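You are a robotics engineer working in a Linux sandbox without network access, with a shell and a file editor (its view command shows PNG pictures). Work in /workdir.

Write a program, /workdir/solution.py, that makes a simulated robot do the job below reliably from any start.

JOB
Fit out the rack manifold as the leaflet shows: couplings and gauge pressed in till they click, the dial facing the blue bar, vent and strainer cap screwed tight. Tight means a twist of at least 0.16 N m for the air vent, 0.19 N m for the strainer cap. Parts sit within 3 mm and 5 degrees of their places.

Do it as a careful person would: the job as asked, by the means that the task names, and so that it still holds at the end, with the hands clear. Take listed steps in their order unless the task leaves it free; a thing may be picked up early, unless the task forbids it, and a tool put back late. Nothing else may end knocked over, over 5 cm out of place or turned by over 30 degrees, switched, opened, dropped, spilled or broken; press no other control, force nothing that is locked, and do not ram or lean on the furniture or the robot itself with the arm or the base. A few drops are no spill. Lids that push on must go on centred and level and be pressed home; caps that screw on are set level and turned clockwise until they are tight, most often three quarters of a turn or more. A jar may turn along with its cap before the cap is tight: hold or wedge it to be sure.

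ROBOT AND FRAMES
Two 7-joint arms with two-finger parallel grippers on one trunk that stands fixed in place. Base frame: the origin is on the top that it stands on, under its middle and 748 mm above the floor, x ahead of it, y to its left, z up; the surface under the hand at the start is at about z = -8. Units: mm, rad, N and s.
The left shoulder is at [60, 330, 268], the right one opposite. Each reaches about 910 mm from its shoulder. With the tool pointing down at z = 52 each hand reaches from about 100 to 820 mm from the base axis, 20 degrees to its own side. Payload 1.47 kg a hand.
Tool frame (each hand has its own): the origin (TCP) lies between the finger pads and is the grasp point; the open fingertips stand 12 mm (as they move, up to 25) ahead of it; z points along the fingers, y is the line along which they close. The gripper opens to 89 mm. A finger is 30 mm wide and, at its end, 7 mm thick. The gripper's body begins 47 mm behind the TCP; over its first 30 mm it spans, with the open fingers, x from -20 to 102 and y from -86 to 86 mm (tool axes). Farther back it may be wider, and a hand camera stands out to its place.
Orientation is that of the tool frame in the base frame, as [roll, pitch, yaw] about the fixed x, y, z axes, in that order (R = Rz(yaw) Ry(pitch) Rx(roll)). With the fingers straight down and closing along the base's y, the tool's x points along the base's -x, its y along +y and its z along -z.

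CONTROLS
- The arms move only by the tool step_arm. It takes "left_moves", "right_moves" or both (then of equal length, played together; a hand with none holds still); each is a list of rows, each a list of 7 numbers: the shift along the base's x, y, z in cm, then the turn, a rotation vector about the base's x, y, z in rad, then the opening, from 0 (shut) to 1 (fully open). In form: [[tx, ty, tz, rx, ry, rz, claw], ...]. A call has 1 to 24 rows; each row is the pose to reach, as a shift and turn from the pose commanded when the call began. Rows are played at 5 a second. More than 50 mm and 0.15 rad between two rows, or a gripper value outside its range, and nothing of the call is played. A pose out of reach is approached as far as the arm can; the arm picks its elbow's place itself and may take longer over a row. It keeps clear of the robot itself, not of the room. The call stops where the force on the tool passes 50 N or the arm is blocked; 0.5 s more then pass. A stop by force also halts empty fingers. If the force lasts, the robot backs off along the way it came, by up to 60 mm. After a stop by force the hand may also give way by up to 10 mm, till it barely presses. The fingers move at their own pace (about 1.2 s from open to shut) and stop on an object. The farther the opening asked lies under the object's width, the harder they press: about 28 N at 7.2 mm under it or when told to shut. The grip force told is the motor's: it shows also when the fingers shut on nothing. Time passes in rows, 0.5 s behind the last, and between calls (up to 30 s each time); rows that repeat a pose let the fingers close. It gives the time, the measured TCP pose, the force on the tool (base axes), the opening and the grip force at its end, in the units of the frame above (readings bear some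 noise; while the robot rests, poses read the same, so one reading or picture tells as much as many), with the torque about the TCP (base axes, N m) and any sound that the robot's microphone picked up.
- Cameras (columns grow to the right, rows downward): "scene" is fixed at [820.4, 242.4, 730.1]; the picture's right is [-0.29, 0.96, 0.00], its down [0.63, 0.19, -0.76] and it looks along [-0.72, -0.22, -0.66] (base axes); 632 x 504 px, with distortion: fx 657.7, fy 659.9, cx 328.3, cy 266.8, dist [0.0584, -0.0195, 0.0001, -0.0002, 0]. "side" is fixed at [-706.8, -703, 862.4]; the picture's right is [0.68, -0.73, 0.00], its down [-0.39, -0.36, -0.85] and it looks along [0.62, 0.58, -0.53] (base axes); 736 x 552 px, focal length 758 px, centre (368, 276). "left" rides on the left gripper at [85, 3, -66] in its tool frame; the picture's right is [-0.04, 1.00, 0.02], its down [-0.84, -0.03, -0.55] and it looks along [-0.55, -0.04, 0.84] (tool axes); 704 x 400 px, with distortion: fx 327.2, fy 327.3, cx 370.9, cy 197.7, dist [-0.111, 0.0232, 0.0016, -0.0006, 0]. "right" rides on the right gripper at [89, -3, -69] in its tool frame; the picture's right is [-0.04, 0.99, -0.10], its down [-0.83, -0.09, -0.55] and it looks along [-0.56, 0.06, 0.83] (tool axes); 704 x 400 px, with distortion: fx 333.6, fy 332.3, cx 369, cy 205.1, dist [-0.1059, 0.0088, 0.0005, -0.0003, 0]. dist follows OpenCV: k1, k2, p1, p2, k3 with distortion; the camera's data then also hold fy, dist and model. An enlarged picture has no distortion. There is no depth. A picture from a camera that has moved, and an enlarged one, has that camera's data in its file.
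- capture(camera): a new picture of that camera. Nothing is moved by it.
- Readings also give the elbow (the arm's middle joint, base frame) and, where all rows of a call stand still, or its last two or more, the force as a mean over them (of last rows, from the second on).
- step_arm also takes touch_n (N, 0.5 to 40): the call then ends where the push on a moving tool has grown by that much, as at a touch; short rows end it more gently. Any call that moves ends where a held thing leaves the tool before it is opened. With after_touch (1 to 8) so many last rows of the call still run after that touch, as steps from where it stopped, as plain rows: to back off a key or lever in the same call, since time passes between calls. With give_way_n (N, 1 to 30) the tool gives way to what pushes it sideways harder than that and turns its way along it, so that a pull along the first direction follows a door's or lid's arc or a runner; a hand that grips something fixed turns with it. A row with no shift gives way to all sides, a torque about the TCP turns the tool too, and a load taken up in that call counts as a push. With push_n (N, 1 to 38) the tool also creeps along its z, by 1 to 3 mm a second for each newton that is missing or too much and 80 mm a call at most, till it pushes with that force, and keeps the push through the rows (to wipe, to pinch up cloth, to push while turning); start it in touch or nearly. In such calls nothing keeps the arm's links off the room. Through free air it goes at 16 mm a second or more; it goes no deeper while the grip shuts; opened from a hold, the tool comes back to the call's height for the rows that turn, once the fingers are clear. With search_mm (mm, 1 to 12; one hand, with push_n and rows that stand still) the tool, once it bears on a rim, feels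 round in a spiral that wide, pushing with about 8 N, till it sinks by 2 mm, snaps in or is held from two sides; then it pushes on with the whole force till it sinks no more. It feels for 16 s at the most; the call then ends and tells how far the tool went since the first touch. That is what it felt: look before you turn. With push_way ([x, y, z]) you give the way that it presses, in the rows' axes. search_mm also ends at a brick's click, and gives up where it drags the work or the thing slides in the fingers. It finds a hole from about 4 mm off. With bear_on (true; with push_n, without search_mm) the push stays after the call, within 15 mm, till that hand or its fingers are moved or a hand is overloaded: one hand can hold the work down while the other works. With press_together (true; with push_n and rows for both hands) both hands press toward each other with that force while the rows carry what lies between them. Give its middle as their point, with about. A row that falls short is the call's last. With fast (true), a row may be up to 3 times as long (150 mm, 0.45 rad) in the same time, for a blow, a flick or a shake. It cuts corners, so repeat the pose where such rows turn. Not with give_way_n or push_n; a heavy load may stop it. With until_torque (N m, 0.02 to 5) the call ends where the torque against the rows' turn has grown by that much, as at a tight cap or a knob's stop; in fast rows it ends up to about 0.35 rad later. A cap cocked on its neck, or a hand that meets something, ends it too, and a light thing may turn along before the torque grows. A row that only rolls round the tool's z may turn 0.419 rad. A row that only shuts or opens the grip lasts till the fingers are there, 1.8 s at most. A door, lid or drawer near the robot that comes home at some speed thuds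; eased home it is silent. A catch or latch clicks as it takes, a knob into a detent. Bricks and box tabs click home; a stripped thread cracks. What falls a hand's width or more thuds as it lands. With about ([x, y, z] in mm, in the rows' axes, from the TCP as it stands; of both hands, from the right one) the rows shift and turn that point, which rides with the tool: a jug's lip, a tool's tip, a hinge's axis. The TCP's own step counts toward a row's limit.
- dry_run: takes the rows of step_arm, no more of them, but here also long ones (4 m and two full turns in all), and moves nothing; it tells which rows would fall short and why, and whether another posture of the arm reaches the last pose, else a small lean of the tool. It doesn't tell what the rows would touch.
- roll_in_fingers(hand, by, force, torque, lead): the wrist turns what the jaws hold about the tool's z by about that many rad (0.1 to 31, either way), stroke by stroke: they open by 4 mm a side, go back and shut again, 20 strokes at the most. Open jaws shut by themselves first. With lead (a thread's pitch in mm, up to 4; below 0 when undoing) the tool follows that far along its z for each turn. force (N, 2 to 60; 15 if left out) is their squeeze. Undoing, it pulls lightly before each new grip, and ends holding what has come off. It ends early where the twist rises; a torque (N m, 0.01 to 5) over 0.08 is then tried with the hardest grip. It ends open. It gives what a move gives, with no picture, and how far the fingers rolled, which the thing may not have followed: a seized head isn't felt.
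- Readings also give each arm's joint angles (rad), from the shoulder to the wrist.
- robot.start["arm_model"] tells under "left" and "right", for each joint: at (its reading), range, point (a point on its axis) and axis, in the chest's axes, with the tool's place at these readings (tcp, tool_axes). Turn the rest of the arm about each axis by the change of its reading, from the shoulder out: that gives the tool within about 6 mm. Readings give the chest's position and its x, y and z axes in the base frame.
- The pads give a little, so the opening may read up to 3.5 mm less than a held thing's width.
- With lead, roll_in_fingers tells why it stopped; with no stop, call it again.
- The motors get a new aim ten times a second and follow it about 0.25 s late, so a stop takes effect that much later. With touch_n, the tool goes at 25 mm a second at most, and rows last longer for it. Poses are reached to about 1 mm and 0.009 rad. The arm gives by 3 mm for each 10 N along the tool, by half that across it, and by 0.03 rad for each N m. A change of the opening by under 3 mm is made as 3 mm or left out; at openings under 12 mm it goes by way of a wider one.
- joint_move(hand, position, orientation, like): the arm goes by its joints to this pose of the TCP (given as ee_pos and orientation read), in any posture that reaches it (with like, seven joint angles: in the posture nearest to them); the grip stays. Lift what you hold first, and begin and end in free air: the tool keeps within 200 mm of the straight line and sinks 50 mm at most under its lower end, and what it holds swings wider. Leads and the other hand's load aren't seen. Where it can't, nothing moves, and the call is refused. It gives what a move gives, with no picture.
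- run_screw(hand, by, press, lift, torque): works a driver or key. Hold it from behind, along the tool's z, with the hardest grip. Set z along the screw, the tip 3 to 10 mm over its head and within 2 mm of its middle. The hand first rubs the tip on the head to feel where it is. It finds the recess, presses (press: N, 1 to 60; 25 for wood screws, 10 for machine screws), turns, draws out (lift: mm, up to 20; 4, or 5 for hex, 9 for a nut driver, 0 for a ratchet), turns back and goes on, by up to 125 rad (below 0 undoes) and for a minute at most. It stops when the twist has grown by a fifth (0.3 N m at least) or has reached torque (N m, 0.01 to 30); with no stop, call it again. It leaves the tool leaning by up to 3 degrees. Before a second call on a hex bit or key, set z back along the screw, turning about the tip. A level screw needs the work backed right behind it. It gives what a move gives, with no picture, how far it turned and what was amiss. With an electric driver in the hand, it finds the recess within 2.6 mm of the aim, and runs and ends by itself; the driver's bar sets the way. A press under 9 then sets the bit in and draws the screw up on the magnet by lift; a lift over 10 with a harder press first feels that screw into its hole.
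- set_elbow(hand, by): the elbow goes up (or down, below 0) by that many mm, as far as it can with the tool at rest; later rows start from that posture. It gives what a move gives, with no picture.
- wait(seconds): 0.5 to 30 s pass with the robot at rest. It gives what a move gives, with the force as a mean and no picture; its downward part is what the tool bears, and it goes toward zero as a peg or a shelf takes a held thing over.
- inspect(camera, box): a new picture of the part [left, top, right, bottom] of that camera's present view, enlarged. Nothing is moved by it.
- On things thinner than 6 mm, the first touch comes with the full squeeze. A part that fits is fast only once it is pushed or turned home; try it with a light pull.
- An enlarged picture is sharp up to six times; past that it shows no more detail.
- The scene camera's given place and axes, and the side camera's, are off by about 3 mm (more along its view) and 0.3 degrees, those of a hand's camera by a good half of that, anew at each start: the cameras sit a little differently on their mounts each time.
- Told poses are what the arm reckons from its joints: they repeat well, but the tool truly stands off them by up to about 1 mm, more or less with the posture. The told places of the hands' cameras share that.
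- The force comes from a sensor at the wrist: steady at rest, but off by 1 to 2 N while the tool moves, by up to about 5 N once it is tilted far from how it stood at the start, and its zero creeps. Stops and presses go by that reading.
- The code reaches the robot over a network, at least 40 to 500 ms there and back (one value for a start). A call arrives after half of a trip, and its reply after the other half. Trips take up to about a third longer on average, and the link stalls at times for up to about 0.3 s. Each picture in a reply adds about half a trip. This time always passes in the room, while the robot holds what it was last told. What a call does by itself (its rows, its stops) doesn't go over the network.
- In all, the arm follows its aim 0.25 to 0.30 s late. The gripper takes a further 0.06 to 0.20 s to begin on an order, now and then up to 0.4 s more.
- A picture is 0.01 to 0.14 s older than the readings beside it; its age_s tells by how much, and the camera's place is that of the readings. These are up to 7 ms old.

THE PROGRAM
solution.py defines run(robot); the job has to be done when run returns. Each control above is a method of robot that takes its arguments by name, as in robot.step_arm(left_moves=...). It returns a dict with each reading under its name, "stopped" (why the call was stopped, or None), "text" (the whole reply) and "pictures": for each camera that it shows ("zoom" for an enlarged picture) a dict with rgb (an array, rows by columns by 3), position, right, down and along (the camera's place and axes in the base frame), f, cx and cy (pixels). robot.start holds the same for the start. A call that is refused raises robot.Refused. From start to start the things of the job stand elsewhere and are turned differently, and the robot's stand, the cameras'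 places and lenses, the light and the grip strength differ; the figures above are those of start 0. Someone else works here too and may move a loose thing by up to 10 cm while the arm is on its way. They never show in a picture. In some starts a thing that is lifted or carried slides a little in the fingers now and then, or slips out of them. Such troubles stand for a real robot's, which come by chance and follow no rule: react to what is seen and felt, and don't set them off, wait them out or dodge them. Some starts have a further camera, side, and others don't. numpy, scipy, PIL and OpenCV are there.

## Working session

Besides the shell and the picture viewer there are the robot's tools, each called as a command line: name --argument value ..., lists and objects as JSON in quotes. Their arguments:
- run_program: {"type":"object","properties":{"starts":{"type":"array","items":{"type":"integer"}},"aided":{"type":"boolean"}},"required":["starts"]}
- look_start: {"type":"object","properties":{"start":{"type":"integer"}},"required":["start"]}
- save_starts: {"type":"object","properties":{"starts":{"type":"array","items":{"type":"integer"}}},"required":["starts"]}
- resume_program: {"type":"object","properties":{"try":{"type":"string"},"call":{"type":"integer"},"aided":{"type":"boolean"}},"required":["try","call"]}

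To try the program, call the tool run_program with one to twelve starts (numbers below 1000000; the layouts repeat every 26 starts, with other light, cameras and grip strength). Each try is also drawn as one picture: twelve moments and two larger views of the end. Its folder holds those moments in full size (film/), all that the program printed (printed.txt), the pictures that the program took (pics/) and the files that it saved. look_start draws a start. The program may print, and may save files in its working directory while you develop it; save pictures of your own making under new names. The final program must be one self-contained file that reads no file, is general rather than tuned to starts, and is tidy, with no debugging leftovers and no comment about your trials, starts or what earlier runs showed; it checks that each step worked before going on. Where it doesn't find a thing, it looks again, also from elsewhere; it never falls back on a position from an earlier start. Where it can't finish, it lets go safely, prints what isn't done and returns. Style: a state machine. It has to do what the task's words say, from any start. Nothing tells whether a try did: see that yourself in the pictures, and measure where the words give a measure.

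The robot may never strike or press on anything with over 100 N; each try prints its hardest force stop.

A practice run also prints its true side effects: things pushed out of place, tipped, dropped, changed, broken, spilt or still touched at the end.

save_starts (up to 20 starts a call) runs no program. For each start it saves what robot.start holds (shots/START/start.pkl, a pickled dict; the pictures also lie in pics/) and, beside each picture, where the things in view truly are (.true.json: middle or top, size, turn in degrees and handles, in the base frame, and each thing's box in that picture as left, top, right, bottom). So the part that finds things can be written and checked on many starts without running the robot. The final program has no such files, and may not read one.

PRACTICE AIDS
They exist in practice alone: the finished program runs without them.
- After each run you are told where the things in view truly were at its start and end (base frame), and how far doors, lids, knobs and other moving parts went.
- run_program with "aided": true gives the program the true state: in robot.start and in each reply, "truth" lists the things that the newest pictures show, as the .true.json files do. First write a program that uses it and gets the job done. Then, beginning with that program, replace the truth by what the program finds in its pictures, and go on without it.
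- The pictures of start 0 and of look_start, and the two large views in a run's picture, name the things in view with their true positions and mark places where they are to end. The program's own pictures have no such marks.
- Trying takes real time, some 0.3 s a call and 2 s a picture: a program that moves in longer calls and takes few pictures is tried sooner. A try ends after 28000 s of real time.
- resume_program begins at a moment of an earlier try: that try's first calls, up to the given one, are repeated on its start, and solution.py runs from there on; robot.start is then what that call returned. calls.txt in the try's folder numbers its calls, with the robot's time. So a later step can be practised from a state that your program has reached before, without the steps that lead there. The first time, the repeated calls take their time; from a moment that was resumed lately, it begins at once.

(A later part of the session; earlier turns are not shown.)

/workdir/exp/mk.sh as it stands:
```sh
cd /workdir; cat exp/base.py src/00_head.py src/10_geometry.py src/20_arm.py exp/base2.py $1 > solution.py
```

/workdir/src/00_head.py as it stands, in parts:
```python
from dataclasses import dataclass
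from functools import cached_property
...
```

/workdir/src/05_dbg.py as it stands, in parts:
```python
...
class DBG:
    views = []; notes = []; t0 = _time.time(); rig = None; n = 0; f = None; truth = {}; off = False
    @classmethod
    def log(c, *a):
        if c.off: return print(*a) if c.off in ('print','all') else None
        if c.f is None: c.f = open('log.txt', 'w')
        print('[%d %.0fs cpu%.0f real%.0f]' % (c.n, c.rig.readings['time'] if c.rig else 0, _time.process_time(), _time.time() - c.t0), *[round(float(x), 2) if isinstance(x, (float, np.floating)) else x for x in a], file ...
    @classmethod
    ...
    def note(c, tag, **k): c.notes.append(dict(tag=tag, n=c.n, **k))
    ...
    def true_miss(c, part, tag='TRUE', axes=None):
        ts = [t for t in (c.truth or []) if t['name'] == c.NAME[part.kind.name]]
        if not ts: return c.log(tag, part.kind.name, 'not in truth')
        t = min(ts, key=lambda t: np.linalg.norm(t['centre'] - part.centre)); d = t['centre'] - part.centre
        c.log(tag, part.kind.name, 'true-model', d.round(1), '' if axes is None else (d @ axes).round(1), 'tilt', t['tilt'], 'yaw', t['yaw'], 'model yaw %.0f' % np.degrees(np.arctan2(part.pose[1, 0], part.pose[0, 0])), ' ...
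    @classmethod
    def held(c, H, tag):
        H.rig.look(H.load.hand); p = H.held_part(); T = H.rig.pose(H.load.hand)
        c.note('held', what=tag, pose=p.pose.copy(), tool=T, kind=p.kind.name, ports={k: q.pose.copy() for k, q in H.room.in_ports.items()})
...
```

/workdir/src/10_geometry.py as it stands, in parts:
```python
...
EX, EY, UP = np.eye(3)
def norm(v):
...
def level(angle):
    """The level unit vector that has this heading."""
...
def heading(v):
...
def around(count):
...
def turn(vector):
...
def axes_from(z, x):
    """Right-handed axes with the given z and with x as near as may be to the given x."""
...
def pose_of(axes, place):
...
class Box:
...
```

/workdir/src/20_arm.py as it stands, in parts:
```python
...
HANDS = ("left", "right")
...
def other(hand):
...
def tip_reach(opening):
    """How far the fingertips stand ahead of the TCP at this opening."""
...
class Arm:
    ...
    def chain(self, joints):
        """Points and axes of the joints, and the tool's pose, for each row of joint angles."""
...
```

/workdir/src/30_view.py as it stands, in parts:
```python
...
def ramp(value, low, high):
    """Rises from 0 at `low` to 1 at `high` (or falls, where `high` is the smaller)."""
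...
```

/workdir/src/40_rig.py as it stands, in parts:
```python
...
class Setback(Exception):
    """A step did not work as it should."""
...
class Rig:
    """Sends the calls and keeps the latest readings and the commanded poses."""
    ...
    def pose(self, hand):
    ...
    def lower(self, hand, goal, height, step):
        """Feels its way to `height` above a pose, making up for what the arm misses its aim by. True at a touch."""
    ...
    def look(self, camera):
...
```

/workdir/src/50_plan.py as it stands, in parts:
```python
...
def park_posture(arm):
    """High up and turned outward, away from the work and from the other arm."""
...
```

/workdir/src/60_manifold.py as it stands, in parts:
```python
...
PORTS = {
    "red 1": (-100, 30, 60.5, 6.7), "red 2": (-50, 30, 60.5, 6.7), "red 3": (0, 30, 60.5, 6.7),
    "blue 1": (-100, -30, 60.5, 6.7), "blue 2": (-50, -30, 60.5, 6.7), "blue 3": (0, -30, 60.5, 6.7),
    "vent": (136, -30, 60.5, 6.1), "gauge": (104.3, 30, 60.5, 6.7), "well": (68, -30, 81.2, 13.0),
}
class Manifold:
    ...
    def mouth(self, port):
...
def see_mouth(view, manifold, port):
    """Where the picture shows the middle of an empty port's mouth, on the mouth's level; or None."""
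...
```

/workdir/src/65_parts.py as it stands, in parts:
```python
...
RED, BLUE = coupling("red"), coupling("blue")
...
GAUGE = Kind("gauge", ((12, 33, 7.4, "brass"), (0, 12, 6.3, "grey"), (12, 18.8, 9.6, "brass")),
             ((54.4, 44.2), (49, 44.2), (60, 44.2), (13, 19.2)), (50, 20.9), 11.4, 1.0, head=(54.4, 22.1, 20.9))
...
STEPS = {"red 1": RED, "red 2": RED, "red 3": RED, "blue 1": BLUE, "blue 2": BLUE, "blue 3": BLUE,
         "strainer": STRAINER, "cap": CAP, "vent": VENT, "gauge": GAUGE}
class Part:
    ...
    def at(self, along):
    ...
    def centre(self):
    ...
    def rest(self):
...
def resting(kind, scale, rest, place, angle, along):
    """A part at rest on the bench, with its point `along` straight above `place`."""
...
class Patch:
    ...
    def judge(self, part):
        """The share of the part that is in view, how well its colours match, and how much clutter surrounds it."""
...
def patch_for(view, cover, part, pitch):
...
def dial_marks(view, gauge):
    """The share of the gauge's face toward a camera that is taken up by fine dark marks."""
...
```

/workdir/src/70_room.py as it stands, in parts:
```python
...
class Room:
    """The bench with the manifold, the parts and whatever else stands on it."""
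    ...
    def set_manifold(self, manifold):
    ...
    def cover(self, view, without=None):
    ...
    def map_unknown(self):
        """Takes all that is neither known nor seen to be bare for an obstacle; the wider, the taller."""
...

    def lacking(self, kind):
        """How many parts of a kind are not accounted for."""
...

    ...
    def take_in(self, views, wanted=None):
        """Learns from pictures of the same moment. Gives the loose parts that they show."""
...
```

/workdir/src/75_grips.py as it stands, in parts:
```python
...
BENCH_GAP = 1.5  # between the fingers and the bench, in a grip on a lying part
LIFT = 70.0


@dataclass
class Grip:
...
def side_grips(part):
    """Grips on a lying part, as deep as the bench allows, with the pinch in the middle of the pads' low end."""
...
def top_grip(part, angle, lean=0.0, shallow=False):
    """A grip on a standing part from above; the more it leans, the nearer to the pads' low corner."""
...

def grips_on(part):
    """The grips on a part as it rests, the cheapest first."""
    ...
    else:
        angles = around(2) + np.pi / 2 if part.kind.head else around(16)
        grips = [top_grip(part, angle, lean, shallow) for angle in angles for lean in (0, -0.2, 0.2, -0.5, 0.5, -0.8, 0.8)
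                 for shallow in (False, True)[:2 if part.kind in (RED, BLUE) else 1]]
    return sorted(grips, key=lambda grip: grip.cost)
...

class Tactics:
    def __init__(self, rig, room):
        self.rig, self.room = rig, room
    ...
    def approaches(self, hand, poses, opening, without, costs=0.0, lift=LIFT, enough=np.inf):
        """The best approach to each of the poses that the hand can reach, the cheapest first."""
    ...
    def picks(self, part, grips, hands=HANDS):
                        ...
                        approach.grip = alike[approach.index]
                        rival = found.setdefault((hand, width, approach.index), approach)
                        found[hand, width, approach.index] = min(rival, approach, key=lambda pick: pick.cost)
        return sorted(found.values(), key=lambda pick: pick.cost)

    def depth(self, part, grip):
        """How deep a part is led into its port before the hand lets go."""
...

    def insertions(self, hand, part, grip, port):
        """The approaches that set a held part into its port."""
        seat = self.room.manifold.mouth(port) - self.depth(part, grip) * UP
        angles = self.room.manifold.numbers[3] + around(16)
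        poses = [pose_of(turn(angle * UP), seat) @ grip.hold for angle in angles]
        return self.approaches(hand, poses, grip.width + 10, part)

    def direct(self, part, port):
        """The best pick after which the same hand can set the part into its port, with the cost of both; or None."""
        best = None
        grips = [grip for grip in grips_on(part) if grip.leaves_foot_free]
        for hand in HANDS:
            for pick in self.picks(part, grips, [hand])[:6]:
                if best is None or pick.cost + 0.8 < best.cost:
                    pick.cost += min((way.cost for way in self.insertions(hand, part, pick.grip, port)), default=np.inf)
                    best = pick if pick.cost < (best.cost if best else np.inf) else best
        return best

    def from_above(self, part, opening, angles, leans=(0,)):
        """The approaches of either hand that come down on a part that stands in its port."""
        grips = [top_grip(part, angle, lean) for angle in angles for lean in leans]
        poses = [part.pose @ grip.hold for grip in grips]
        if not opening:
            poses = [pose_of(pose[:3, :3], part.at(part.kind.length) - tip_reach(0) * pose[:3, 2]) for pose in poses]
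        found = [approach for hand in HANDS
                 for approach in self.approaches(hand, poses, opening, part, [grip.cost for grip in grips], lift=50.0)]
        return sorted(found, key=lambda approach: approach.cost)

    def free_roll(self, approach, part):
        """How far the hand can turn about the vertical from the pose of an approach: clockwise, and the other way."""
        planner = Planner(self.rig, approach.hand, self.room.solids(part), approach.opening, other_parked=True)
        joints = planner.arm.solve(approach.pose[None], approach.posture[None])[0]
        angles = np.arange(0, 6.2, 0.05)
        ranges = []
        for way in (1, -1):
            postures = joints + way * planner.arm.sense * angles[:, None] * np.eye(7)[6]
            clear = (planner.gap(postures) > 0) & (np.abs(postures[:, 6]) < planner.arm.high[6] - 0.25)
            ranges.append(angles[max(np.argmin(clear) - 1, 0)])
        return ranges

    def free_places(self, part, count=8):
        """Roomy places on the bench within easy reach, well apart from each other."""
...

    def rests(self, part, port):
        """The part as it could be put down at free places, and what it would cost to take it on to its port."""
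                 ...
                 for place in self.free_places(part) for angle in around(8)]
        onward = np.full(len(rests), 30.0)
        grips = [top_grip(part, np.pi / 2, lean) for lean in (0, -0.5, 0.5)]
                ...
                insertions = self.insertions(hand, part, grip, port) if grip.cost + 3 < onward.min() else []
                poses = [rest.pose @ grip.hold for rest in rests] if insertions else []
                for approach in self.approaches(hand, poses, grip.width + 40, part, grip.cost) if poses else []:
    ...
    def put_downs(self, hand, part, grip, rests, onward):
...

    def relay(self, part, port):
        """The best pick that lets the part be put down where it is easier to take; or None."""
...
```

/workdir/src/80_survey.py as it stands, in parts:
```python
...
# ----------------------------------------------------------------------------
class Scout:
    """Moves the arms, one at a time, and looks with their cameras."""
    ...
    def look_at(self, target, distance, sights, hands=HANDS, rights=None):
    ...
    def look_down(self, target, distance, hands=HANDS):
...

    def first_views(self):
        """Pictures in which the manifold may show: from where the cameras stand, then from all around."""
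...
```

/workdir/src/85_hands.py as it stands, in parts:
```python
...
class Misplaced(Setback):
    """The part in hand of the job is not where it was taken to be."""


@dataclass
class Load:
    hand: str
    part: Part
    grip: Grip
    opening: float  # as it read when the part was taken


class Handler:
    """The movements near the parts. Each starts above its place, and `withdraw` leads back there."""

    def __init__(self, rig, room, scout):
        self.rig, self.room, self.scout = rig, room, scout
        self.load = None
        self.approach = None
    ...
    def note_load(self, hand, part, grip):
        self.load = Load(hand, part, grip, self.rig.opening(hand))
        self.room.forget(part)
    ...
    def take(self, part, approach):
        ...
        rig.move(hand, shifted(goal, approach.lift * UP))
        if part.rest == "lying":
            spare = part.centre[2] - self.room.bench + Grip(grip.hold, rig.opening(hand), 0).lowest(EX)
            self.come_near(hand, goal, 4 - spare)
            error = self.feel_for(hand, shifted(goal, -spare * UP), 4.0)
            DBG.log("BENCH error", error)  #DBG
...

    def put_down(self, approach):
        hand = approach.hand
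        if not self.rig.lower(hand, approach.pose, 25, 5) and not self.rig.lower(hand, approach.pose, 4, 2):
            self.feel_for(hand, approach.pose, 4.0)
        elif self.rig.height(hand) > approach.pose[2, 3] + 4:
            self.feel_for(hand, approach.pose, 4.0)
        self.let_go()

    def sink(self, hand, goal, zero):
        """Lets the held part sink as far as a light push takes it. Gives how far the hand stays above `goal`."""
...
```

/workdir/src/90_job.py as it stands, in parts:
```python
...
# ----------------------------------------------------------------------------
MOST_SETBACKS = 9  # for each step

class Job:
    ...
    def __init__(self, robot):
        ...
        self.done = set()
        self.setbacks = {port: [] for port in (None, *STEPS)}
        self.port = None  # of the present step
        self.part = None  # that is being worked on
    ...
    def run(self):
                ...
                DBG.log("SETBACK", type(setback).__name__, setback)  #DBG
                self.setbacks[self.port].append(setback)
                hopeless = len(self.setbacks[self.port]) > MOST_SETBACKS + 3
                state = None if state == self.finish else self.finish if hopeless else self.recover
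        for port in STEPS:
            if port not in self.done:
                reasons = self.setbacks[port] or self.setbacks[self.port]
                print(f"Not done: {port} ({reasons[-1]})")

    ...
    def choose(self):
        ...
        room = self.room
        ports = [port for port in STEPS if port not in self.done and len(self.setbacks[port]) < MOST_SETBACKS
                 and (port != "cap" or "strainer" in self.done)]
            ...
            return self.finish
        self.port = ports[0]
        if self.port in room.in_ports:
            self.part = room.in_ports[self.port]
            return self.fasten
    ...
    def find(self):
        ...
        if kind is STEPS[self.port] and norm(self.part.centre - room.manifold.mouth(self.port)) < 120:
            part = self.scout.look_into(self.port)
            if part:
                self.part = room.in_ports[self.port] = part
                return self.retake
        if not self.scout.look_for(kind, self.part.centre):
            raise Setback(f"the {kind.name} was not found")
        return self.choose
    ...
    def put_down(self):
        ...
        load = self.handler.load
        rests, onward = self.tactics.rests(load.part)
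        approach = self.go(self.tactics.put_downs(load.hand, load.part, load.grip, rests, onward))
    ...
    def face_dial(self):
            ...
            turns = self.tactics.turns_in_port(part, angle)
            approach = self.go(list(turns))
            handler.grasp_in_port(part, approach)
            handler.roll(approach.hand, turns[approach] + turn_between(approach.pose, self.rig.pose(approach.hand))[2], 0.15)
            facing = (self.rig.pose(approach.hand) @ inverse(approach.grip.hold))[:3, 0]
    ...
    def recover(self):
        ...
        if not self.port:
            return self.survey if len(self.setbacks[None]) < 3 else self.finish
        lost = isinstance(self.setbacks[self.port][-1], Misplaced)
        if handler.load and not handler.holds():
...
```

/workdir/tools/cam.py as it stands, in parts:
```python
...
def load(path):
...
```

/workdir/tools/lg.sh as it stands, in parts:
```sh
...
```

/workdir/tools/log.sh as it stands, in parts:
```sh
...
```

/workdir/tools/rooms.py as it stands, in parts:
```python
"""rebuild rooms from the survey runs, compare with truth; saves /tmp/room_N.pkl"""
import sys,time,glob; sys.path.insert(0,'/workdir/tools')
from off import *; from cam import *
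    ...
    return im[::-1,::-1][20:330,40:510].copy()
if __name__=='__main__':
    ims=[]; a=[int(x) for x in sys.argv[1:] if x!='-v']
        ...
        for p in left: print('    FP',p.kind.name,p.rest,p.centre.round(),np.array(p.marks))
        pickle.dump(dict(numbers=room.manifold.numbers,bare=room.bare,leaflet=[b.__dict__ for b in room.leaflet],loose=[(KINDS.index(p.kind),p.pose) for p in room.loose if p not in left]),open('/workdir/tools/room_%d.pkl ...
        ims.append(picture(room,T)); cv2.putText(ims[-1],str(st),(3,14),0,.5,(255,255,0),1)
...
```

```bash
cd /workdir && python3 - <<'E'
def sub(f,a,b):
    s=open(f).read(); assert s.count(a)==1,(f,a,s.count(a)); open(f,'w').write(s.replace(a,b))
def between(f,a,b,new):
    s=open(f).read(); i=s.index(a); j=s.index(b,i) if b else len(s); open(f,'w').write(s[:i]+new+s[j:])
f='src/75_grips.py'
sub(f,'''class Tactics:
''','''@dataclass
class Plan:
    part: Part
    pick: Approach
    port: str  # None where the part is first to be put down elsewhere
    cost: float


def cheapest(options):
    return min(filter(None, options), key=lambda option: option.cost, default=None)


class Tactics:
''')
between(f,'    def insertions(','    def free_roll','''    def insertions(self, hand, part, grip, port):
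        """The approaches that set a held part into its port."""
        seat = self.room.manifold.mouth(port) - self.depth(part, grip) * UP
        angles = self.room.manifold.numbers[3] + around(16)
        poses = [pose_of(turn(angle * UP), seat) @ grip.hold for angle in angles]
        return self.approaches(hand, poses, grip.width + 10, part, 0.6 * ramp(grip.hold[2, 2], -0.6, 0))

    def direct(self, part, port):
        """The best plan in which one hand takes the part and sets it into its port; or None."""
        best = None
        grips = [grip for grip in grips_on(part) if grip.leaves_foot_free]
        for hand in HANDS:
            for pick in self.picks(part, grips, [hand])[:8]:
                if not best or pick.cost + 0.8 < best.cost:
                    insertion = cheapest(self.insertions(hand, part, pick.grip, port))
                    best = cheapest([best, insertion and Plan(part, pick, port, pick.cost + insertion.cost)])
        return best

    def from_above(self, part, grips, opening):
        found = []
        for hand in HANDS:
            found += self.approaches(hand, [part.pose @ grip.hold for grip in grips], opening, part,
                                     [grip.cost for grip in grips], lift=50.0)
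        for approach in found:
            approach.grip = grips[approach.index]
        return sorted(found, key=lambda approach: approach.cost)

    def grasps_in_port(self, part, spare):
        """The approaches of either hand that take a part which stands in its port."""
        grips = [top_grip(part, angle) for angle in top_angles(part)]
        return self.from_above(part, grips, grips[0].width + spare)

    def presses(self, part):
        """The approaches of either hand that set the shut fingertips on a part which stands in its port."""
        place = (part.kind.length * part.scale + tip_reach(0)) * UP
        return self.from_above(part, [Grip(pose_of(axes_from(-UP, level(angle)), place), 0, 0) for angle in top_angles(part)], 0)

''')
sub(f,'''def grips_on(part):''','''def top_angles(part):
    return around(2) + np.pi / 2 if part.kind.head else around(16)


def grips_on(part):''')
sub(f,'''        angles = around(2) + np.pi / 2 if part.kind.head else around(16)
        grips = [top_grip(part, angle, lean, shallow) for angle in angles for lean in (0, -0.2, 0.2, -0.5, 0.5, -0.8, 0.8)
''','''        grips = [top_grip(part, angle, lean, shallow) for angle in top_angles(part)
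                 for lean in (0, -0.2, 0.2, -0.5, 0.5, -0.8, 0.8)
''')
sub(f,'''                        rival = found.setdefault((hand, width, approach.index), approach)
                        found[hand, width, approach.index] = min(rival, approach, key=lambda pick: pick.cost)
''','''                        key = hand, width, approach.index
                        found[key] = cheapest([found.get(key), approach])
''')
sub(f,'''    def free_places(''','''    def turns_in_port(self, part, angle):
        """Approaches, each with the turn (clockwise) that takes a part in its port nearest to `angle`; the best first."""
        options = []
        for approach in self.grasps_in_port(part, 18):
            ahead, back = self.free_roll(approach, part)
            for wanted in (angle, angle - 2 * np.pi * np.sign(angle)):
                possible = np.clip(wanted, -back, ahead)
                options.append((approach.cost + 0.3 * abs(wanted) + 6 * abs(wanted - possible) ** 0.5, approach, possible))
        return [option[1:] for option in sorted(options, key=lambda option: option[0])]

    def free_places(''')
between(f,'    def rests(','        onward = ','''    def rests(self, part):
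        """The part as it could be put down at free places, and what it would cost to take it on to its port."""
        port = next(port for port, kind in STEPS.items() if kind is part.kind and port not in self.room.in_ports)
        rests = [resting(part.kind, part.scale, part.bench_rest, place, angle, part.kind.length / 2)
                 for place in self.free_places(part) for angle in around(8)]
''')
sub(f,'''        if part.rest == "lying":
            grips = [grip for grip in grips_on(part) if grip.hold[2, 2] < -0.7 and grip.hold[0, 0] > 0][:2]
        for hand in HANDS if port else ():
''','''        if part.bench_rest == "lying":
            grips = [grip for grip in side_grips(part) if grip.hold[2, 2] < -0.5 and grip.hold[0, 0] > 0][:2]
        for hand in HANDS:
''')
between(f,'    def relay(',None,'''    def relay(self, part):
        """The best plan in which the part is put down where it is easier to take; or None."""
        picks = self.picks(part, grips_on(part))[:8]
        rests = self.rests(part, part.rest) if picks else None
        best = None
        for pick in picks:
            if not best or best.cost > NO_WAY_ON:
                down = cheapest(self.put_downs(pick.hand, part, pick.grip, *rests))
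                best = cheapest([best, down and Plan(part, pick, None, pick.cost + down.cost)])
        return best

    def plan_for(self, port):
        """The plan that brings a part to a port, or to a better place, or takes another one out of its way; or None."""
        parts = [part for part in self.room.loose if part.kind is STEPS[port]]
        best = cheapest(self.direct(part, port) for part in parts)
        if not best or best.cost > 6:
            best = cheapest([best, *map(self.relay, parts)])
        spans = {near: min(norm(near.centre - part.centre) for part in parts) for near in self.room.loose}
        for near in sorted(spans, key=spans.get):
            if not best and 0 < spans[near] < 130:
                best = self.relay(near)
        return best

    def will_be_hemmed_in(self, part):
        """Whether a loose part will be much harder to take once the ports before its own are filled."""
        last = max(index for index, kind in enumerate(STEPS.values()) if kind is part.kind)
        costs = []
        for filled in (list(STEPS)[:last], []):
            room = copy(self.room)
            room.loose, room.in_ports = [part], {port: room.seated(port) for port in filled}
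            costs.append(min((pick.cost for pick in Tactics(self.rig, room).picks(part, grips_on(part))), default=np.inf))
            if costs[0] < 4:
                return False
        DBG.log("HEMMED", part.kind.name, part.centre, np.array(costs))  #DBG
        return costs[0] > costs[1] + 1.5
''')
s=open(f).read().replace('def rests(self, part):','def rests(self, part, rest):').replace('part.bench_rest','rest').replace('np.full(len(rests), 30.0)','np.full(len(rests), NO_WAY_ON)').replace('LIFT = 70.0\n','LIFT = 70.0\nNO_WAY_ON = 30.0  # the cost of a resting place from which no hand can take a part to its port\n')
s=s.replace("poses = [rest.pose @ grip.hold for rest in rests] if insertions else []","poses = [rested.pose @ grip.hold for rested in rests] if insertions else []")
open(f,'w').write(s)
sub('src/00_head.py','from dataclasses','from copy import copy\nfrom dataclasses')
sub('src/70_room.py','''    def lacking(self, kind):''','''    def seated(self, port, angle=0.0):
        """A part as it stands in its port before it is fastened."""
        kind, scale = STEPS[port], self.manifold.scale
        return Part(kind, scale, pose_of(turn(angle * UP), self.manifold.mouth(port) - kind.entry * scale * UP))

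    def forget(self, part):
        self.loose, self.carried = ([known for known in parts if known is not part] for parts in (self.loose, self.carried))
        self.in_ports = {port: known for port, known in self.in_ports.items() if known is not part}

    def lacking(self, kind):''')
sub('src/80_survey.py','''    def first_views(self):''','''    def look_for(self, kind, place):
        """Looks for a lacking part, first around a place and then all over the bench. Tells whether it was found."""
        room = self.room
        place, lacking = np.r_[place[:2], room.bench], room.lacking(kind)
        looks = [(place, 330, None), (place, 520, None)]
        looks += [(place, 280, angle) for angle in room.manifold.numbers[3] + around(4)]
        looks += [(room.manifold.at([u, v, 0]), 380, None) for v in (-130, 130) for u in (-420, -140, 140, 420)]
        looks += [(np.array([x, y, room.bench]), 520, None) for y in (-600, 0, 600) for x in (550, 100)]
        for target, distance, side in looks if lacking else ():
            if side is None:
                view = self.look_down(target, distance)
            else:
                view = self.look_at(target, distance, [UP + lean * level(side) for lean in (0.6, 0.35)])
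            if view and room.take_in([view], kind) and room.lacking(kind) < lacking:
                return True
        return not lacking

    def sees_in_port(self, part, port):
        """Whether a look from above shows a part standing in its port."""
        view = self.look_down(part.centre, 210)
        if not view or (port in PORTS and see_mouth(view, self.room.manifold, port) is not None):
            return False
        DBG.log("IN PORT", patch_for(view, self.room.cover(view), part, 1.0).judge(part))  #DBG
        return patch_for(view, self.room.cover(view), part, 1.0).judge(part)[1] > 0.4

    def sees_dial_in_front(self, gauge):
        """Whether the dial is on the face that the gauge's x points to, rather than on the other."""
        marks = {}
        for side in (1, -1):
            sights = [turn(aside * UP) @ gauge.pose[:3, 0] * side + rise * UP for rise in (0.8, 1.1, 1.5)
                      for aside in (0, -0.35, 0.35)]
            view = self.look_at(gauge.at(gauge.kind.head[0]), 190, sights)
            if view:
                marks[side] = dial_marks(view, gauge)
                DBG.log("DIAL marks", side, marks[side]); DBG.true_miss(gauge); DBG.note("dial", pose=gauge.pose, side=side)  #DBG
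                if marks[side] > 2 * FEWEST_DIAL_MARKS:
                    break
        if not marks:
            raise Setback("no hand gets a look at the dial")
        return marks.get(1, FEWEST_DIAL_MARKS) > marks.get(-1, FEWEST_DIAL_MARKS)

    def first_views(self):''')
sub('src/80_survey.py','class Scout:','FEWEST_DIAL_MARKS = 0.04\n\n\nclass Scout:')
f='src/90_job.py'
sub(f,'MOST_SETBACKS = 9  # for each step','MOST_ATTEMPTS = 20  # fresh plans and setbacks together, for each step')
sub(f,'''        self.setbacks = {port: [] for port in (None, *STEPS)}
''','''        self.attempts = dict.fromkeys((None, *STEPS), 0)
        self.setbacks = {}  # the last one of each step
''')
sub(f,'''                self.setbacks[self.port].append(setback)
                hopeless = len(self.setbacks[self.port]) > MOST_SETBACKS + 3
''','''                self.setbacks[self.port] = setback
                self.attempts[self.port] += 1
                hopeless = self.attempts[self.port] > MOST_ATTEMPTS + 4
''')
sub(f,'''                reasons = self.setbacks[port] or self.setbacks[self.port]
                print(f"Not done: {port} ({reasons[-1]})")''','''                print(f"Not done: {port} ({self.setbacks.get(port, 'not reached')})")''')
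sub(f,'len(self.setbacks[port]) < MOST_SETBACKS','self.attempts[port] < MOST_ATTEMPTS')
sub(f,'''        self.port = ports[0]
''','''        self.port = ports[0]
        self.attempts[self.port] += 1
''')
sub(f,'''            part = self.scout.look_into(self.port)
            if part:
''','''            part = room.seated(self.port, heading(self.part.pose[:3, 0]))
            if self.scout.sees_in_port(part, self.port):
''')
sub(f,'''            raise Setback(f"the {kind.name} was not found")''','''            self.attempts[self.port] += MOST_ATTEMPTS // 3
            raise Setback(f"the {kind.name} was not found")''')
sub(f,'self.tactics.rests(load.part)','self.tactics.rests(load.part, load.rest)')
sub(f,'''            approach = self.go(list(turns))
''','''            approach = self.go([way for way, _ in turns])
            angle = next(possible for way, possible in turns if way is approach)
''')
sub(f,'turns[approach] + turn_between','angle + turn_between')
sub(f,'len(self.setbacks[None]) < 3','self.attempts[None] < 3')
sub(f,'self.setbacks[self.port][-1]','self.setbacks[self.port]')
f='src/85_hands.py'
sub(f,'''    opening: float  # as it read when the part was taken
''','''    rest: str  # how the part rested when it was taken
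    opening: float  # as it read then
''')
sub(f,'Load(hand, part, grip, self','Load(hand, part, grip, part.rest, self')
sub(f,'"""The part in hand of the job is not where it was taken to be."""','"""A part is not where it was taken to be."""')
between(f,'    def put_down(','    def sink(','''    def put_down(self, approach):
        hand = approach.hand
        for height, step in ((25, 5), (4, 2), (-4, 1)):
            self.rig.lower(hand, approach.pose, height, step)
        self.let_go()

''')
f='src/05_dbg.py'
sub(f,"H.rig.look(H.load.hand); p =","p =")
sub(f,'''    @classmethod
    def checkpoint''','''    @classmethod
    def peek(c, rig, hand, part):
        if c.truth: rig.look(hand); c.true_miss(part)
    @classmethod
    def checkpoint''')
sub(f,"        if not ts: return c.log(tag, part.kind.name, 'not in truth')","        if not ts: return c.log(tag, part.kind.name, part.centre)")
E
python3 tools/build.py && cat > tools/plan1.py <<'E'
import sys; sys.path.insert(0,'/workdir/tools')
from rooms import *
def load_room(l):
    d=pickle.load(open('/workdir/tools/room_%d.pkl'%l,'rb')); mk=Mock(l,g); rig=Rig(mk); room=Room(rig); room.set_manifold(Manifold(*d['numbers'])); room.bare=d['bare']
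    for b in d['leaflet']: B=Box.__new__(Box); B.__dict__.update(b); room.leaflet.append(B)
    room.loose=[Part(KINDS[k],room.manifold.scale,p) for k,p in d['loose']]; room.map_unknown()
    for h in HANDS: q=park_posture(rig.arms[h]); mk.put(h,q,rig.arms[h].chain(q[None])[2][0])
    rig.readings.update(mk.r); return rig,room
if __name__=='__main__':
  for l in map(int,sys.argv[1:]):
    rig,room=load_room(l); T=Tactics(rig,room); M=room.manifold; out=[]; t0=time.time()
    def relay(r):
        rs=T.rests(r.part,r.part.rest); d=T.put_downs(r.pick.hand,r.part,r.pick.grip,*rs)[0]; r.part.pose=rs[0][d.index].pose
        return 'R(%s)%s%.0f/%.0f>'%(r.part.kind.name[:3],r.pick.hand[0],r.pick.cost,r.pick.grip.width)
    for p in [p for p in room.loose if T.will_be_hemmed_in(p)]:
        r=T.relay(p); out.append('E'+(relay(r) if r else 'fail'))
    out.append('(%.0fs)'%(time.time()-t0))
    for port,K in STEPS.items():
        txt=''
        for k in range(4):
            r=T.plan_for(port)
            if not r or r.port: break
            txt+=relay(r)
        if r and r.port: p=r.part; txt+='%s%.0f'%(r.pick.hand[0],r.cost)
        else: p=[p for p in room.loose if p.kind is K][0]; txt+='NONE(%s %s)'%(port,p.centre.round())
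        room.loose.remove(p); p=room.in_ports[port]=room.seated(port,M.numbers[3]-np.pi/2)
        if K in(RED,BLUE,GAUGE) and not T.presses(p): txt+='!press'
        if K.twist or K.head:
            n=max([sum(T.free_roll(a,p)) for a in T.grasps_in_port(p,10)[:10]],default=0)
            if n<2: txt+='!roll%.1f'%n
        out.append(txt)
    print(l,'%.0fs'%(time.time()-t0),*out,flush=True)
E
export OMP_NUM_THREADS=1 OPENBLAS_NUM_THREADS=1; (python3 tools/plan1.py 14 24 > /tmp/a.txt 2>&1 & python3 tools/plan1.py 1 5 > /tmp/b.txt 2>&1; wait); cat /tmp/a.txt /tmp/b.txt
```

```text
HEMMED gauge [ 186.71 -259.16    7.53] [ inf 1.22]
14 31s ER(gau)l1/47> (12s) l2 l3 l3 r2 l2 l2 r4 r2 r3 l1
HEMMED blue coupling [217.51 -28.7    4.9 ] [inf inf]
24 32s (12s) r2 r3 r3 r4 l5 R(str)r0/45>NONE(blue 3 [218. -29.   5.]) l2 l1 r3 R(gau)l2/48>l1
HEMMED blue coupling [ 147.35 -301.41    2.18] [inf inf]
1 29s (11s) r2 r2 r2 l2 R(blu)r2/22>r2 NONE(blue 3 [ 147. -301.    2.]) r3 r3 r2 r4
5 30s (8s) r2 l2 R(red)l3/23>r2 r2 r4 R(blu)l2/23>l3 r4 l3 r2 R(gau)r3/46>l2
```

run_program --starts '[5,14]' --aided true

```text
start 5: the program ran to its end; ended at 1728 s after 858 calls; force stops 1, the hardest at 50 N; side effects: none; picture: runs/030_start5/film.png
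truly, at the start (base frame, mm): mesh strainer middle [261.0, -516.0, 15.0], turned -140.0 degrees; blue port coupling middle [416.0, -174.0, 2.0], turned 127.0 degrees; blue port coupling middle [411.0, -112.0, 2.0], turned 173.0 degrees; blue port coupling middle [170.0, -270.0, 2.0], turned 11.0 degrees; red port coupling middle [167.0, 27.0, 2.0], turned 88.0 degrees; red port coupling middle [436.0, -344.0, 2.0], turned 35.0 degrees; red port coupling middle [252.0, -155.0, 2.0], turned -131.0 degrees; strainer cap middle [190.0, -447.0, 3.0], turned 72.0 degrees; air vent middle [239.0, -605.0, 4.0], turned 37.0 degrees; push-in gauge middle [171.0, -386.0, 2.0], turned -112.0 degrees; manifold leaflet middle [616.0, -351.0, 114.0], turned -96.0 degrees
truly, at the end (base frame, mm): mesh strainer middle [125.0, -99.0, 2.0], turned -92.0 degrees; blue port coupling middle [305.0, -240.0, 70.0], turned -40.0 degrees; blue port coupling middle [305.0, -188.0, 70.0], turned 171.0 degrees; blue port coupling middle [306.0, -293.0, 70.0], turned 173.0 degrees; red port coupling middle [368.0, -240.0, 70.0], turned 174.0 degrees; red port coupling middle [368.0, -187.0, 70.0], turned -37.0 degrees; red port coupling middle [368.0, -291.0, 71.0], turned 178.0 degrees; strainer cap middle [190.0, -447.0, 3.0], turned 72.0 degrees; air vent middle [400.0, -86.0, 17.0], turned -55.0 degrees; push-in gauge middle [171.0, -386.0, 2.0], turned -112.0 degrees
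Not done: strainer (the strainer sits 5 mm off in the fingers)
Not done: cap (not reached)
Not done: vent (the strainer has moved)
Not done: gauge (the right arm fell short of its pose)

start 14: the program ran to its end; ended at 163 s after 83 calls; force stops 0; side effects: mf gauge is still touched; picture: runs/030_start14/film.png
truly, at the start (base frame, mm): mesh strainer middle [126.0, -523.0, 20.0], turned -22.0 degrees; blue port coupling middle [319.0, 237.0, 6.0], turned 52.0 degrees; blue port coupling middle [184.0, -156.0, 6.0], turned 26.0 degrees; blue port coupling middle [209.0, 89.0, 6.0], turned 177.0 degrees; red port coupling middle [400.0, -36.0, 6.0], turned -159.0 degrees; red port coupling middle [498.0, 108.0, 6.0], turned -170.0 degrees; red port coupling middle [395.0, -222.0, 6.0], turned 177.0 degrees; strainer cap middle [463.0, -524.0, 7.0], turned 44.0 degrees; air vent middle [397.0, -401.0, 9.0], turned -27.0 degrees; push-in gauge middle [186.0, -259.0, 6.0], turned -37.0 degrees; manifold leaflet middle [565.0, -203.0, 129.0], turned -96.0 degrees; thread tape roll middle [720.0, 82.0, 3.0], turned -46.0 degrees
truly, at the end (base frame, mm): mesh strainer middle [126.0, -523.0, 20.0], turned -22.0 degrees; blue port coupling middle [319.0, 237.0, 6.0], turned 52.0 degrees; blue port coupling middle [184.0, -156.0, 6.0], turned 26.0 degrees; blue port coupling middle [209.0, 89.0, 6.0], turned 177.0 degrees; red port coupling middle [400.0, -36.0, 6.0], turned -159.0 degrees; red port coupling middle [498.0, 108.0, 6.0], turned -170.0 degrees; red port coupling middle [395.0, -222.0, 6.0], turned 177.0 degrees; strainer cap middle [463.0, -524.0, 7.0], turned 44.0 degrees; air vent middle [397.0, -401.0, 9.0],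 turned -27.0 degrees; push-in gauge middle [-216.0, 639.0, 504.0], turned 42.0 degrees
Not done: red 1 (the left arm fell short of its pose)
Not done: red 2 (not reached)
Not done: red 3 (not reached)
Not done: blue 1 (not reached)
Not done: blue 2 (not reached)
Not done: blue 3 (not reached)
Not done: strainer (not reached)
Not done: cap (not reached)
Not done: vent (not reached)
Not done: gauge (not reached)
```

```bash
cd /workdir && bash tools/log.sh 030_start14 330 | sed -n '/STATE put_down/,$p' | head -14; bash tools/lg.sh 030_start5 200 | grep -v "STATE\|BENCH\|TAKE" | cut -c1-190 | sed 's/true-model//; s/model yaw.*//' | head -130
```

```text
[42 76s] PLAN red coupling [ 436.06 -343.52    2.43] lying right red 1 cost 1.72 z [-0.82  0.   -0.57] x [ 0.57  0.   -0.82] open 39.89
[48 117s] TRUE red coupling  [ 0.3 -0.5 -0.4]  tilt 90 yaw 35.0 
[58 136s] HELD slip 0.1 match 0.66 red coupling  [-0.1  0.4 -0.3] [ 0.2 -0.3  0.4] tilt 0 yaw -37.0 
[61 141s] HELD slip 0.3 match 0.65 red coupling  [ 0.2 -0.   0.5] [-0.3 -0.1 -0.4] tilt 0 yaw -37.0 
[62 144s] SET red coupling depth 6.72 short 4.78 [-0.12 -0.17  4.8 ]
[63 146s] SINK 4.4 [ 0.  -0.5  3.7] [-0.12 -0.17]
[64 147s] SINK 3.8 [0.4 0.2 5.3] [-0.42 -0.17]
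[65 148s] SINK 3.8 [0.6 0.2 5.5] [-0.42 -0.17]
[66 165s] SEARCHED [ 3.88 -1.77 -1.4 ]
[67 167s] SINK -1.3 [-0.9 -0.9  7.2] [ 3.68 -1.67]
[72 173s] TRUE red coupling  [ 2.2 -1.  -1.1]  tilt 6 yaw -37.0 
[77 184s] PRESS red coupling high 0.03
[85 198s] PRESSED 30.0 0.43
[87 199s] TRUE red coupling  [ 0.2 -0.   0.2]  tilt 0 yaw -37.0 
[87 199s] PLAN red coupling [166.54  27.11   2.43] lying left red 2 cost 2.13 z [-0.82  0.   -0.57] x [-0.57  0.    0.82] open 39.89
[91 212s] posture off [-0.35 -0.    0.35  0.    0.   -0.   -0.01] [-1.34 -0.01 -0.05  1.51 -0.03  1.76 -0.04]
[94 219s] TRUE red coupling  [-0.4  2.4 -0.4]  tilt 90 yaw 88.0 
[104 238s] HELD slip -1.1 match 0.69 red coupling  [-0.6 -0.2 -2.2] [-2.1  0.2  0.8] tilt 1 yaw 180.0 
[107 243s] HELD slip -1.1 match 0.71 red coupling  [-0.6  0.6 -1.9] [-1.9 -0.6  0.6] tilt 1 yaw 180.0 
[108 246s] SET red coupling depth 6.72 short 6.52 [-0.07 -0.42  6.5 ]
[109 248s] SINK 6.3 [ 0.6 -1.3  4.1] [-0.07 -0.42]
[110 265s] SEARCHED [-1.47 -1.12 -0.3 ]
[111 267s] SINK -0.3 [ 1.1 -0.8  5.3] [-1.57 -1.22]
[116 273s] TRUE red coupling  [-2.3 -0.5 -1.1]  tilt 5 yaw 174.0 
[121 285s] PRESS red coupling high -0.11
[128 296s] PRESSED 26.0 0.33
[130 298s] TRUE red coupling  [-0.3 -0.5  0.2]  tilt 1 yaw 174.0 
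[130 298s] PLAN red coupling [ 252.45 -154.7     2.43] lying left None cost 4.99 z [-1.  0.  0.] x [ 0. -0.  1.] open 39.89
[133 305s] TRUE red coupling  [-0.9  0.2 -0.4]  tilt 90 yaw -131.0 
[148 335s] TRUE red coupling  [-1.9  0.2 -0.4]  tilt 90 yaw -90.0 
[148 335s] PLAN red coupling [ 139.93 -100.21    2.43] lying left red 3 cost 2.17 z [-0.82  0.   -0.57] x [ 0.57  0.   -0.82] open 39.89
[151 343s] TRUE red coupling  [-0.8 -0.3 -0.4]  tilt 90 yaw -90.0 
[161 361s] HELD slip 2.0 match 0.75 red coupling  [ 0.1 -1.2  0.3] [-0.6 -1.1  0.3] tilt 2 yaw 173.0 
[164 366s] HELD slip 1.0 match 0.74 red coupling  [ 0.5 -0.7  0.3] [-0.7 -0.5  0.4] tilt 2 yaw 173.0 
[165 370s] SET red coupling depth 6.72 short 5.82 [-0.74  0.21  5.8 ]
[166 371s] SINK 3.5 [-0.2  0.3  4.6] [-1.14  0.61]
[167 373s] SINK 3.2 [-0.9  0.1  5.8] [-1.14  0.71]
[168 390s] SEARCHED [-4.94  0.11 -2.6 ]
[169 391s] SINK -2.6 [ 0.3 -0.2  6.5] [-4.84  0.21]
[174 397s] TRUE red coupling  [-2.9  1.  -1.1]  tilt 7 yaw 177.0 
[179 409s] PRESS red coupling high -0.01
[185 420s] PRESSED 22.0 1.13
[187 421s] TRUE red coupling  [-0.9  1.   1.2]  tilt 2 yaw 178.0 
[187 421s] PLAN blue coupling [ 411.71 -112.1     2.43] lying left blue 1 cost 1.64 z [-0.82  0.   -0.57] x [ 0.57  0.   -0.82] open 39.89
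[190 428s] TRUE blue coupling  [-0.8 -0.8 -0.4]  tilt 90 yaw 173.0 
[200 447s] HELD slip 2.3 match 0.82 blue coupling  [-0.3  0.7 -0.6] [0.7 0.7 0.1] tilt 0 yaw -180.0 
[203 452s] HELD slip 1.6 match 0.80 blue coupling  [-0.8 -0.1 -0.8] [ 1.2 -0.1 -0.2] tilt 1 yaw -180.0 
[204 456s] SET blue coupling depth 6.72 short 4.99 [0.09 0.18 4.9 ]
[205 457s] SINK 4.6 [ 0.5 -1.7  4.9] [-0.01  0.38]
[206 474s] SEARCHED [-2.71 -1.62 -0.9 ]
[207 476s] SINK -0.9 [-1.   0.4  6.7] [-2.71 -1.62]
[212 482s] TRUE blue coupling  [-2.8 -0.3 -0.1]  tilt 6 yaw 171.0 
[217 494s] PRESS blue coupling high 0.62
[225 507s] PRESSED 30.0 0.53
[227 509s] TRUE blue coupling  [ 0.2 -0.3  0.2]  tilt 0 yaw 171.0 
[227 509s] PLAN blue coupling [ 416.14 -173.06    2.43] lying right blue 2 cost 3.13 z [-0.69  0.15 -0.71] x [ 0.69 -0.15 -0.71] open 39.89
[235 528s] TRUE blue coupling  [ 0.2  0.3 -0.4]  tilt 90 yaw 127.0 
[246 549s] HELD slip 0.4 match 0.75 blue coupling  [-0.4 -0.3  0.3] [-0.2  0.5 -0.2] tilt 1 yaw -39.0 
[249 555s] HELD slip 0.1 match 0.68 blue coupling  [ 0.2 -0.1 -0.4] [ 0.4 -0.1  0.2] tilt 1 yaw -39.0 
[250 558s] SET blue coupling depth 6.72 short 4.38 [0.25 0.32 4.33]
[251 560s] SINK 4.23 [2.  0.1 3.1] [-0.05  0.32]
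[252 561s] SINK 3.73 [-0.3  0.3  5.3] [-0.25  0.52]
[253 562s] SINK 3.73 [-0.3  0.5  5.2] [-0.25  0.52]
[254 579s] SEARCHED [ 2.25 -2.68 -3.17]
[255 581s] SINK -3.17 [ 0.7 -1.4  4.6] [ 2.25 -2.78]
[260 587s] TRUE blue coupling  [ 1.7 -1.8 -1.1]  tilt 5 yaw -40.0 
[269 610s] PRESS blue coupling high -0.57
[276 622s] PRESSED 26.0 0.63
[278 623s] TRUE blue coupling  [-0.3  0.2  0.2]  tilt 0 yaw -40.0 
[278 623s] PLAN blue coupling [ 143.41 -274.57    2.43] lying left blue 3 cost 3.36 z [-0.94  0.   -0.34] x [-0.34  0.    0.94] open 39.89
[279 626s] refused [1.08 0.66 0.31 1.58 0.2  0.96 1.39] joint_move was refused: it found no way there; nothing moved
[280 632s] SETBACK Setback the left arm fell short of its pose
[281 633s] PLAN blue coupling [ 143.41 -274.57    2.43] lying left blue 3 cost 5.29 z [-0.94  0.   -0.34] x [-0.34  0.    0.94] open 39.89
[281 633s] refused [1.08 0.66 0.31 1.58 0.2  0.96 1.39] joint_move was refused: it found no way there; nothing moved
[282 636s] SETBACK Setback the left arm fell short of its pose
[283 637s] PLAN blue coupling [ 143.41 -274.57    2.43] lying right blue 3 cost 5.7 z [-0.8   0.18 -0.57] x [ 0.56 -0.13 -0.82] open 39.89
[292 657s] TRUE blue coupling  [ 0.9 -0.2 -0.4]  tilt 90 yaw 11.0 
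[292 657s] SETBACK Setback the blue coupling has moved
[293 659s] PLAN blue coupling [ 169.12 -269.84    2.43] lying left None cost 5.0 z [-0.8  -0.18  0.57] x [0.56 0.13 0.82] open 39.89
[301 677s] TRUE blue coupling  [ 0.5 -0.1 -0.4]  tilt 90 yaw 11.0 
[303 680s] SETBACK Setback the left arm fell short of its pose
[304 681s] PLAN blue coupling [ 169.47 -269.86    2.43] lying left None cost 5.02 z [-0.92 -0.21  0.34] x [0.33 0.07 0.94] open 39.89
[306 685s] TRUE blue coupling  [ 0.7  0.1 -0.4]  tilt 90 yaw 11.0 
[323 720s] TRUE blue coupling  [-0.5  0.3 -0.4]  tilt 90 yaw -90.0 
[323 720s] PLAN blue coupling [ 140.54 -104.34    2.43] lying left blue 3 cost 2.16 z [-0.82  0.   -0.57] x [ 0.57  0.   -0.82] open 39.89
[326 728s] TRUE blue coupling  [-0.1 -0.4 -0.4]  tilt 90 yaw -90.0 
[337 748s] HELD slip 3.0 match 0.79 blue coupling  [-1.2  0.  -1.7] [ 2.1 -0.4  0. ] tilt 0 yaw 179.0 
[340 753s] HELD slip 2.2 match 0.76 blue coupling  [ 0.  -0.3 -1.6] [ 1.2 -0.3  1. ] tilt 0 yaw 176.0 
[341 756s] SET blue coupling depth 6.72 short 6.0 [ 0.45 -0.11  5.9 ]
[342 758s] SINK 5.8 [ 0.6 -0.5  5.2] [ 0.45 -0.01]
[343 775s] SEARCHED [ 3.05 -0.91  0.2 ]
[344 776s] SINK 0.1 [0.  0.  6.5] [ 2.95 -0.91]
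[349 782s] TRUE blue coupling  [ 2.1 -0.4 -0.1]  tilt 4 yaw 173.0 
[355 797s] PRESS blue coupling high 0.19
[362 810s] PRESSED 26.0 0.43
[364 812s] TRUE blue coupling  [ 0.1 -0.4  0.2]  tilt 0 yaw 173.0 
[364 812s] PLAN strainer [ 261.36 -516.12   15.76] standing right strainer cost 3.63 z [ 0.  0. -1.] x [ 0.71 -0.71  0.  ] open 26.45
[372 829s] TRUE strainer  [-0.1 -1.1 -0.8]  tilt 0 yaw -140.0 
[378 842s] refused [-1.7  -0.71  1.11  2.45 -2.45 -1.16  0.53] joint_move was refused: it found no way there; nothing moved
[380 848s] SETBACK Setback the right arm was stopped on its way
[389 861s] PLAN strainer [ 464.12 -398.58    2.95] lying right None cost 4.15 z [-0.94  0.34  0.  ] x [0.34 0.94 0.  ] open 66.55
[392 868s] TRUE strainer  [-10.1   0.6   0. ]  tilt 90 yaw -99.0 
[407 897s] TRUE strainer  [ 1. -1. -1.]  tilt 90 yaw -43.0 
[453 969s] SETBACK Setback the strainer was not found
[458 980s] IN PORT (np.float64(1.0), np.float64(0.0), np.float64(0.03141937371963711))
[473 1003s] posture off [ 0.57 -0.01 -0.56  0.   -0.02  0.01  0.01] [-1.54 -0.01 -0.33  2.   -1.25  0.41 -0.26]
[512 1072s] SETBACK Setback the strainer was not found
[517 1084s] IN PORT (np.float64(1.0), np.float64(0.0), np.float64(0.025446363344145406))
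[532 1106s] posture off [ 0.57 -0.   -0.56 -0.   -0.02  0.01  0.01] [-1.54 -0.01 -0.33  2.   -1.25  0.41 -0.27]
[569 1176s] PLAN strainer [487.47  10.48   2.95] lying left strainer cost 2.47 z [-0.71  0.   -0.71] x [ 0.71  0.   -0.71] open 40.94
[573 1185s] TRUE strainer  [ -6.5 -11.5  -1. ]  tilt 90 yaw -43.0 
[583 1204s] HELD slip 4.5 match 0.14 strainer  [ -0.1   0.9 -14.9] [11.   0.7 10. ] tilt 178 yaw 151.0 
[586 1208s] HELD slip 5.3 match 0.14 strainer  [  0.6   0.5 -13.9] [9.8 0.8 9.9] tilt 178 yaw 151.0 
[586 1208s] SETBACK Setback the strainer sits 5 mm off in the fingers
[597 1233s] TRUE strainer  [-15.   1.  -1.]  tilt 90 yaw -92.0 
[606 1248s] posture off [ 0.38 -0.   -0.38  0.01  0.01 -0.01 -0.01] [ 0.38  0.02 -0.01  1.95  0.01  1.18  0.99]
[628 1288s] PLAN air vent [ 240.   -603.36    4.74] lying right vent cost 2.13 z [-0.82  0.   -0.57] x [-0.57  0.    0.82] open 44.3
[633 1299s] TRUE air vent  [-3.7 -3.  -0.7]  tilt 90 yaw 37.0 
[643 1319s] HELD slip 1.8 match 0.88 air vent  [0.4 0.7 3.7] [ 3.4  0.6 -1.7] tilt 1 yaw -75.0 
[646 1324s] HELD slip 1.6 match 0.91 air vent  [-0.   1.1  4.5] [ 4.2  0.4 -1.7] tilt 1 yaw -74.0 
[647 1328s] SET air vent depth 4.72 short -0.18 [ 0.42 -0.25 -0.21]
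[648 1330s] SINK -1.41 [ 0.4 -1.4  0.1] [ 0.42 -0.15]
[649 1331s] SINK -2.71 [2.3 1.6 1.1] [ 0.12 -0.95]
[650 1332s] SINK -2.71 [0.4 0.1 4.5] [ 0.22 -0.95]
[651 1334s] PULL 0.9
[653 1341s] SEARCHED [ 0.32 -1.25 -2.81]
[654 1343s] SINK -2.81 [0.3 0.1 4.4] [ 0.42 -1.35]
[655 1344s] PULL 0.4
[657 1352s] SEARCHED [ 1.02 -1.25 -2.71]
[658 1353s] SINK -2.81 [ 0.5 -0.2  4.3] [ 1.12 -1.25]
```

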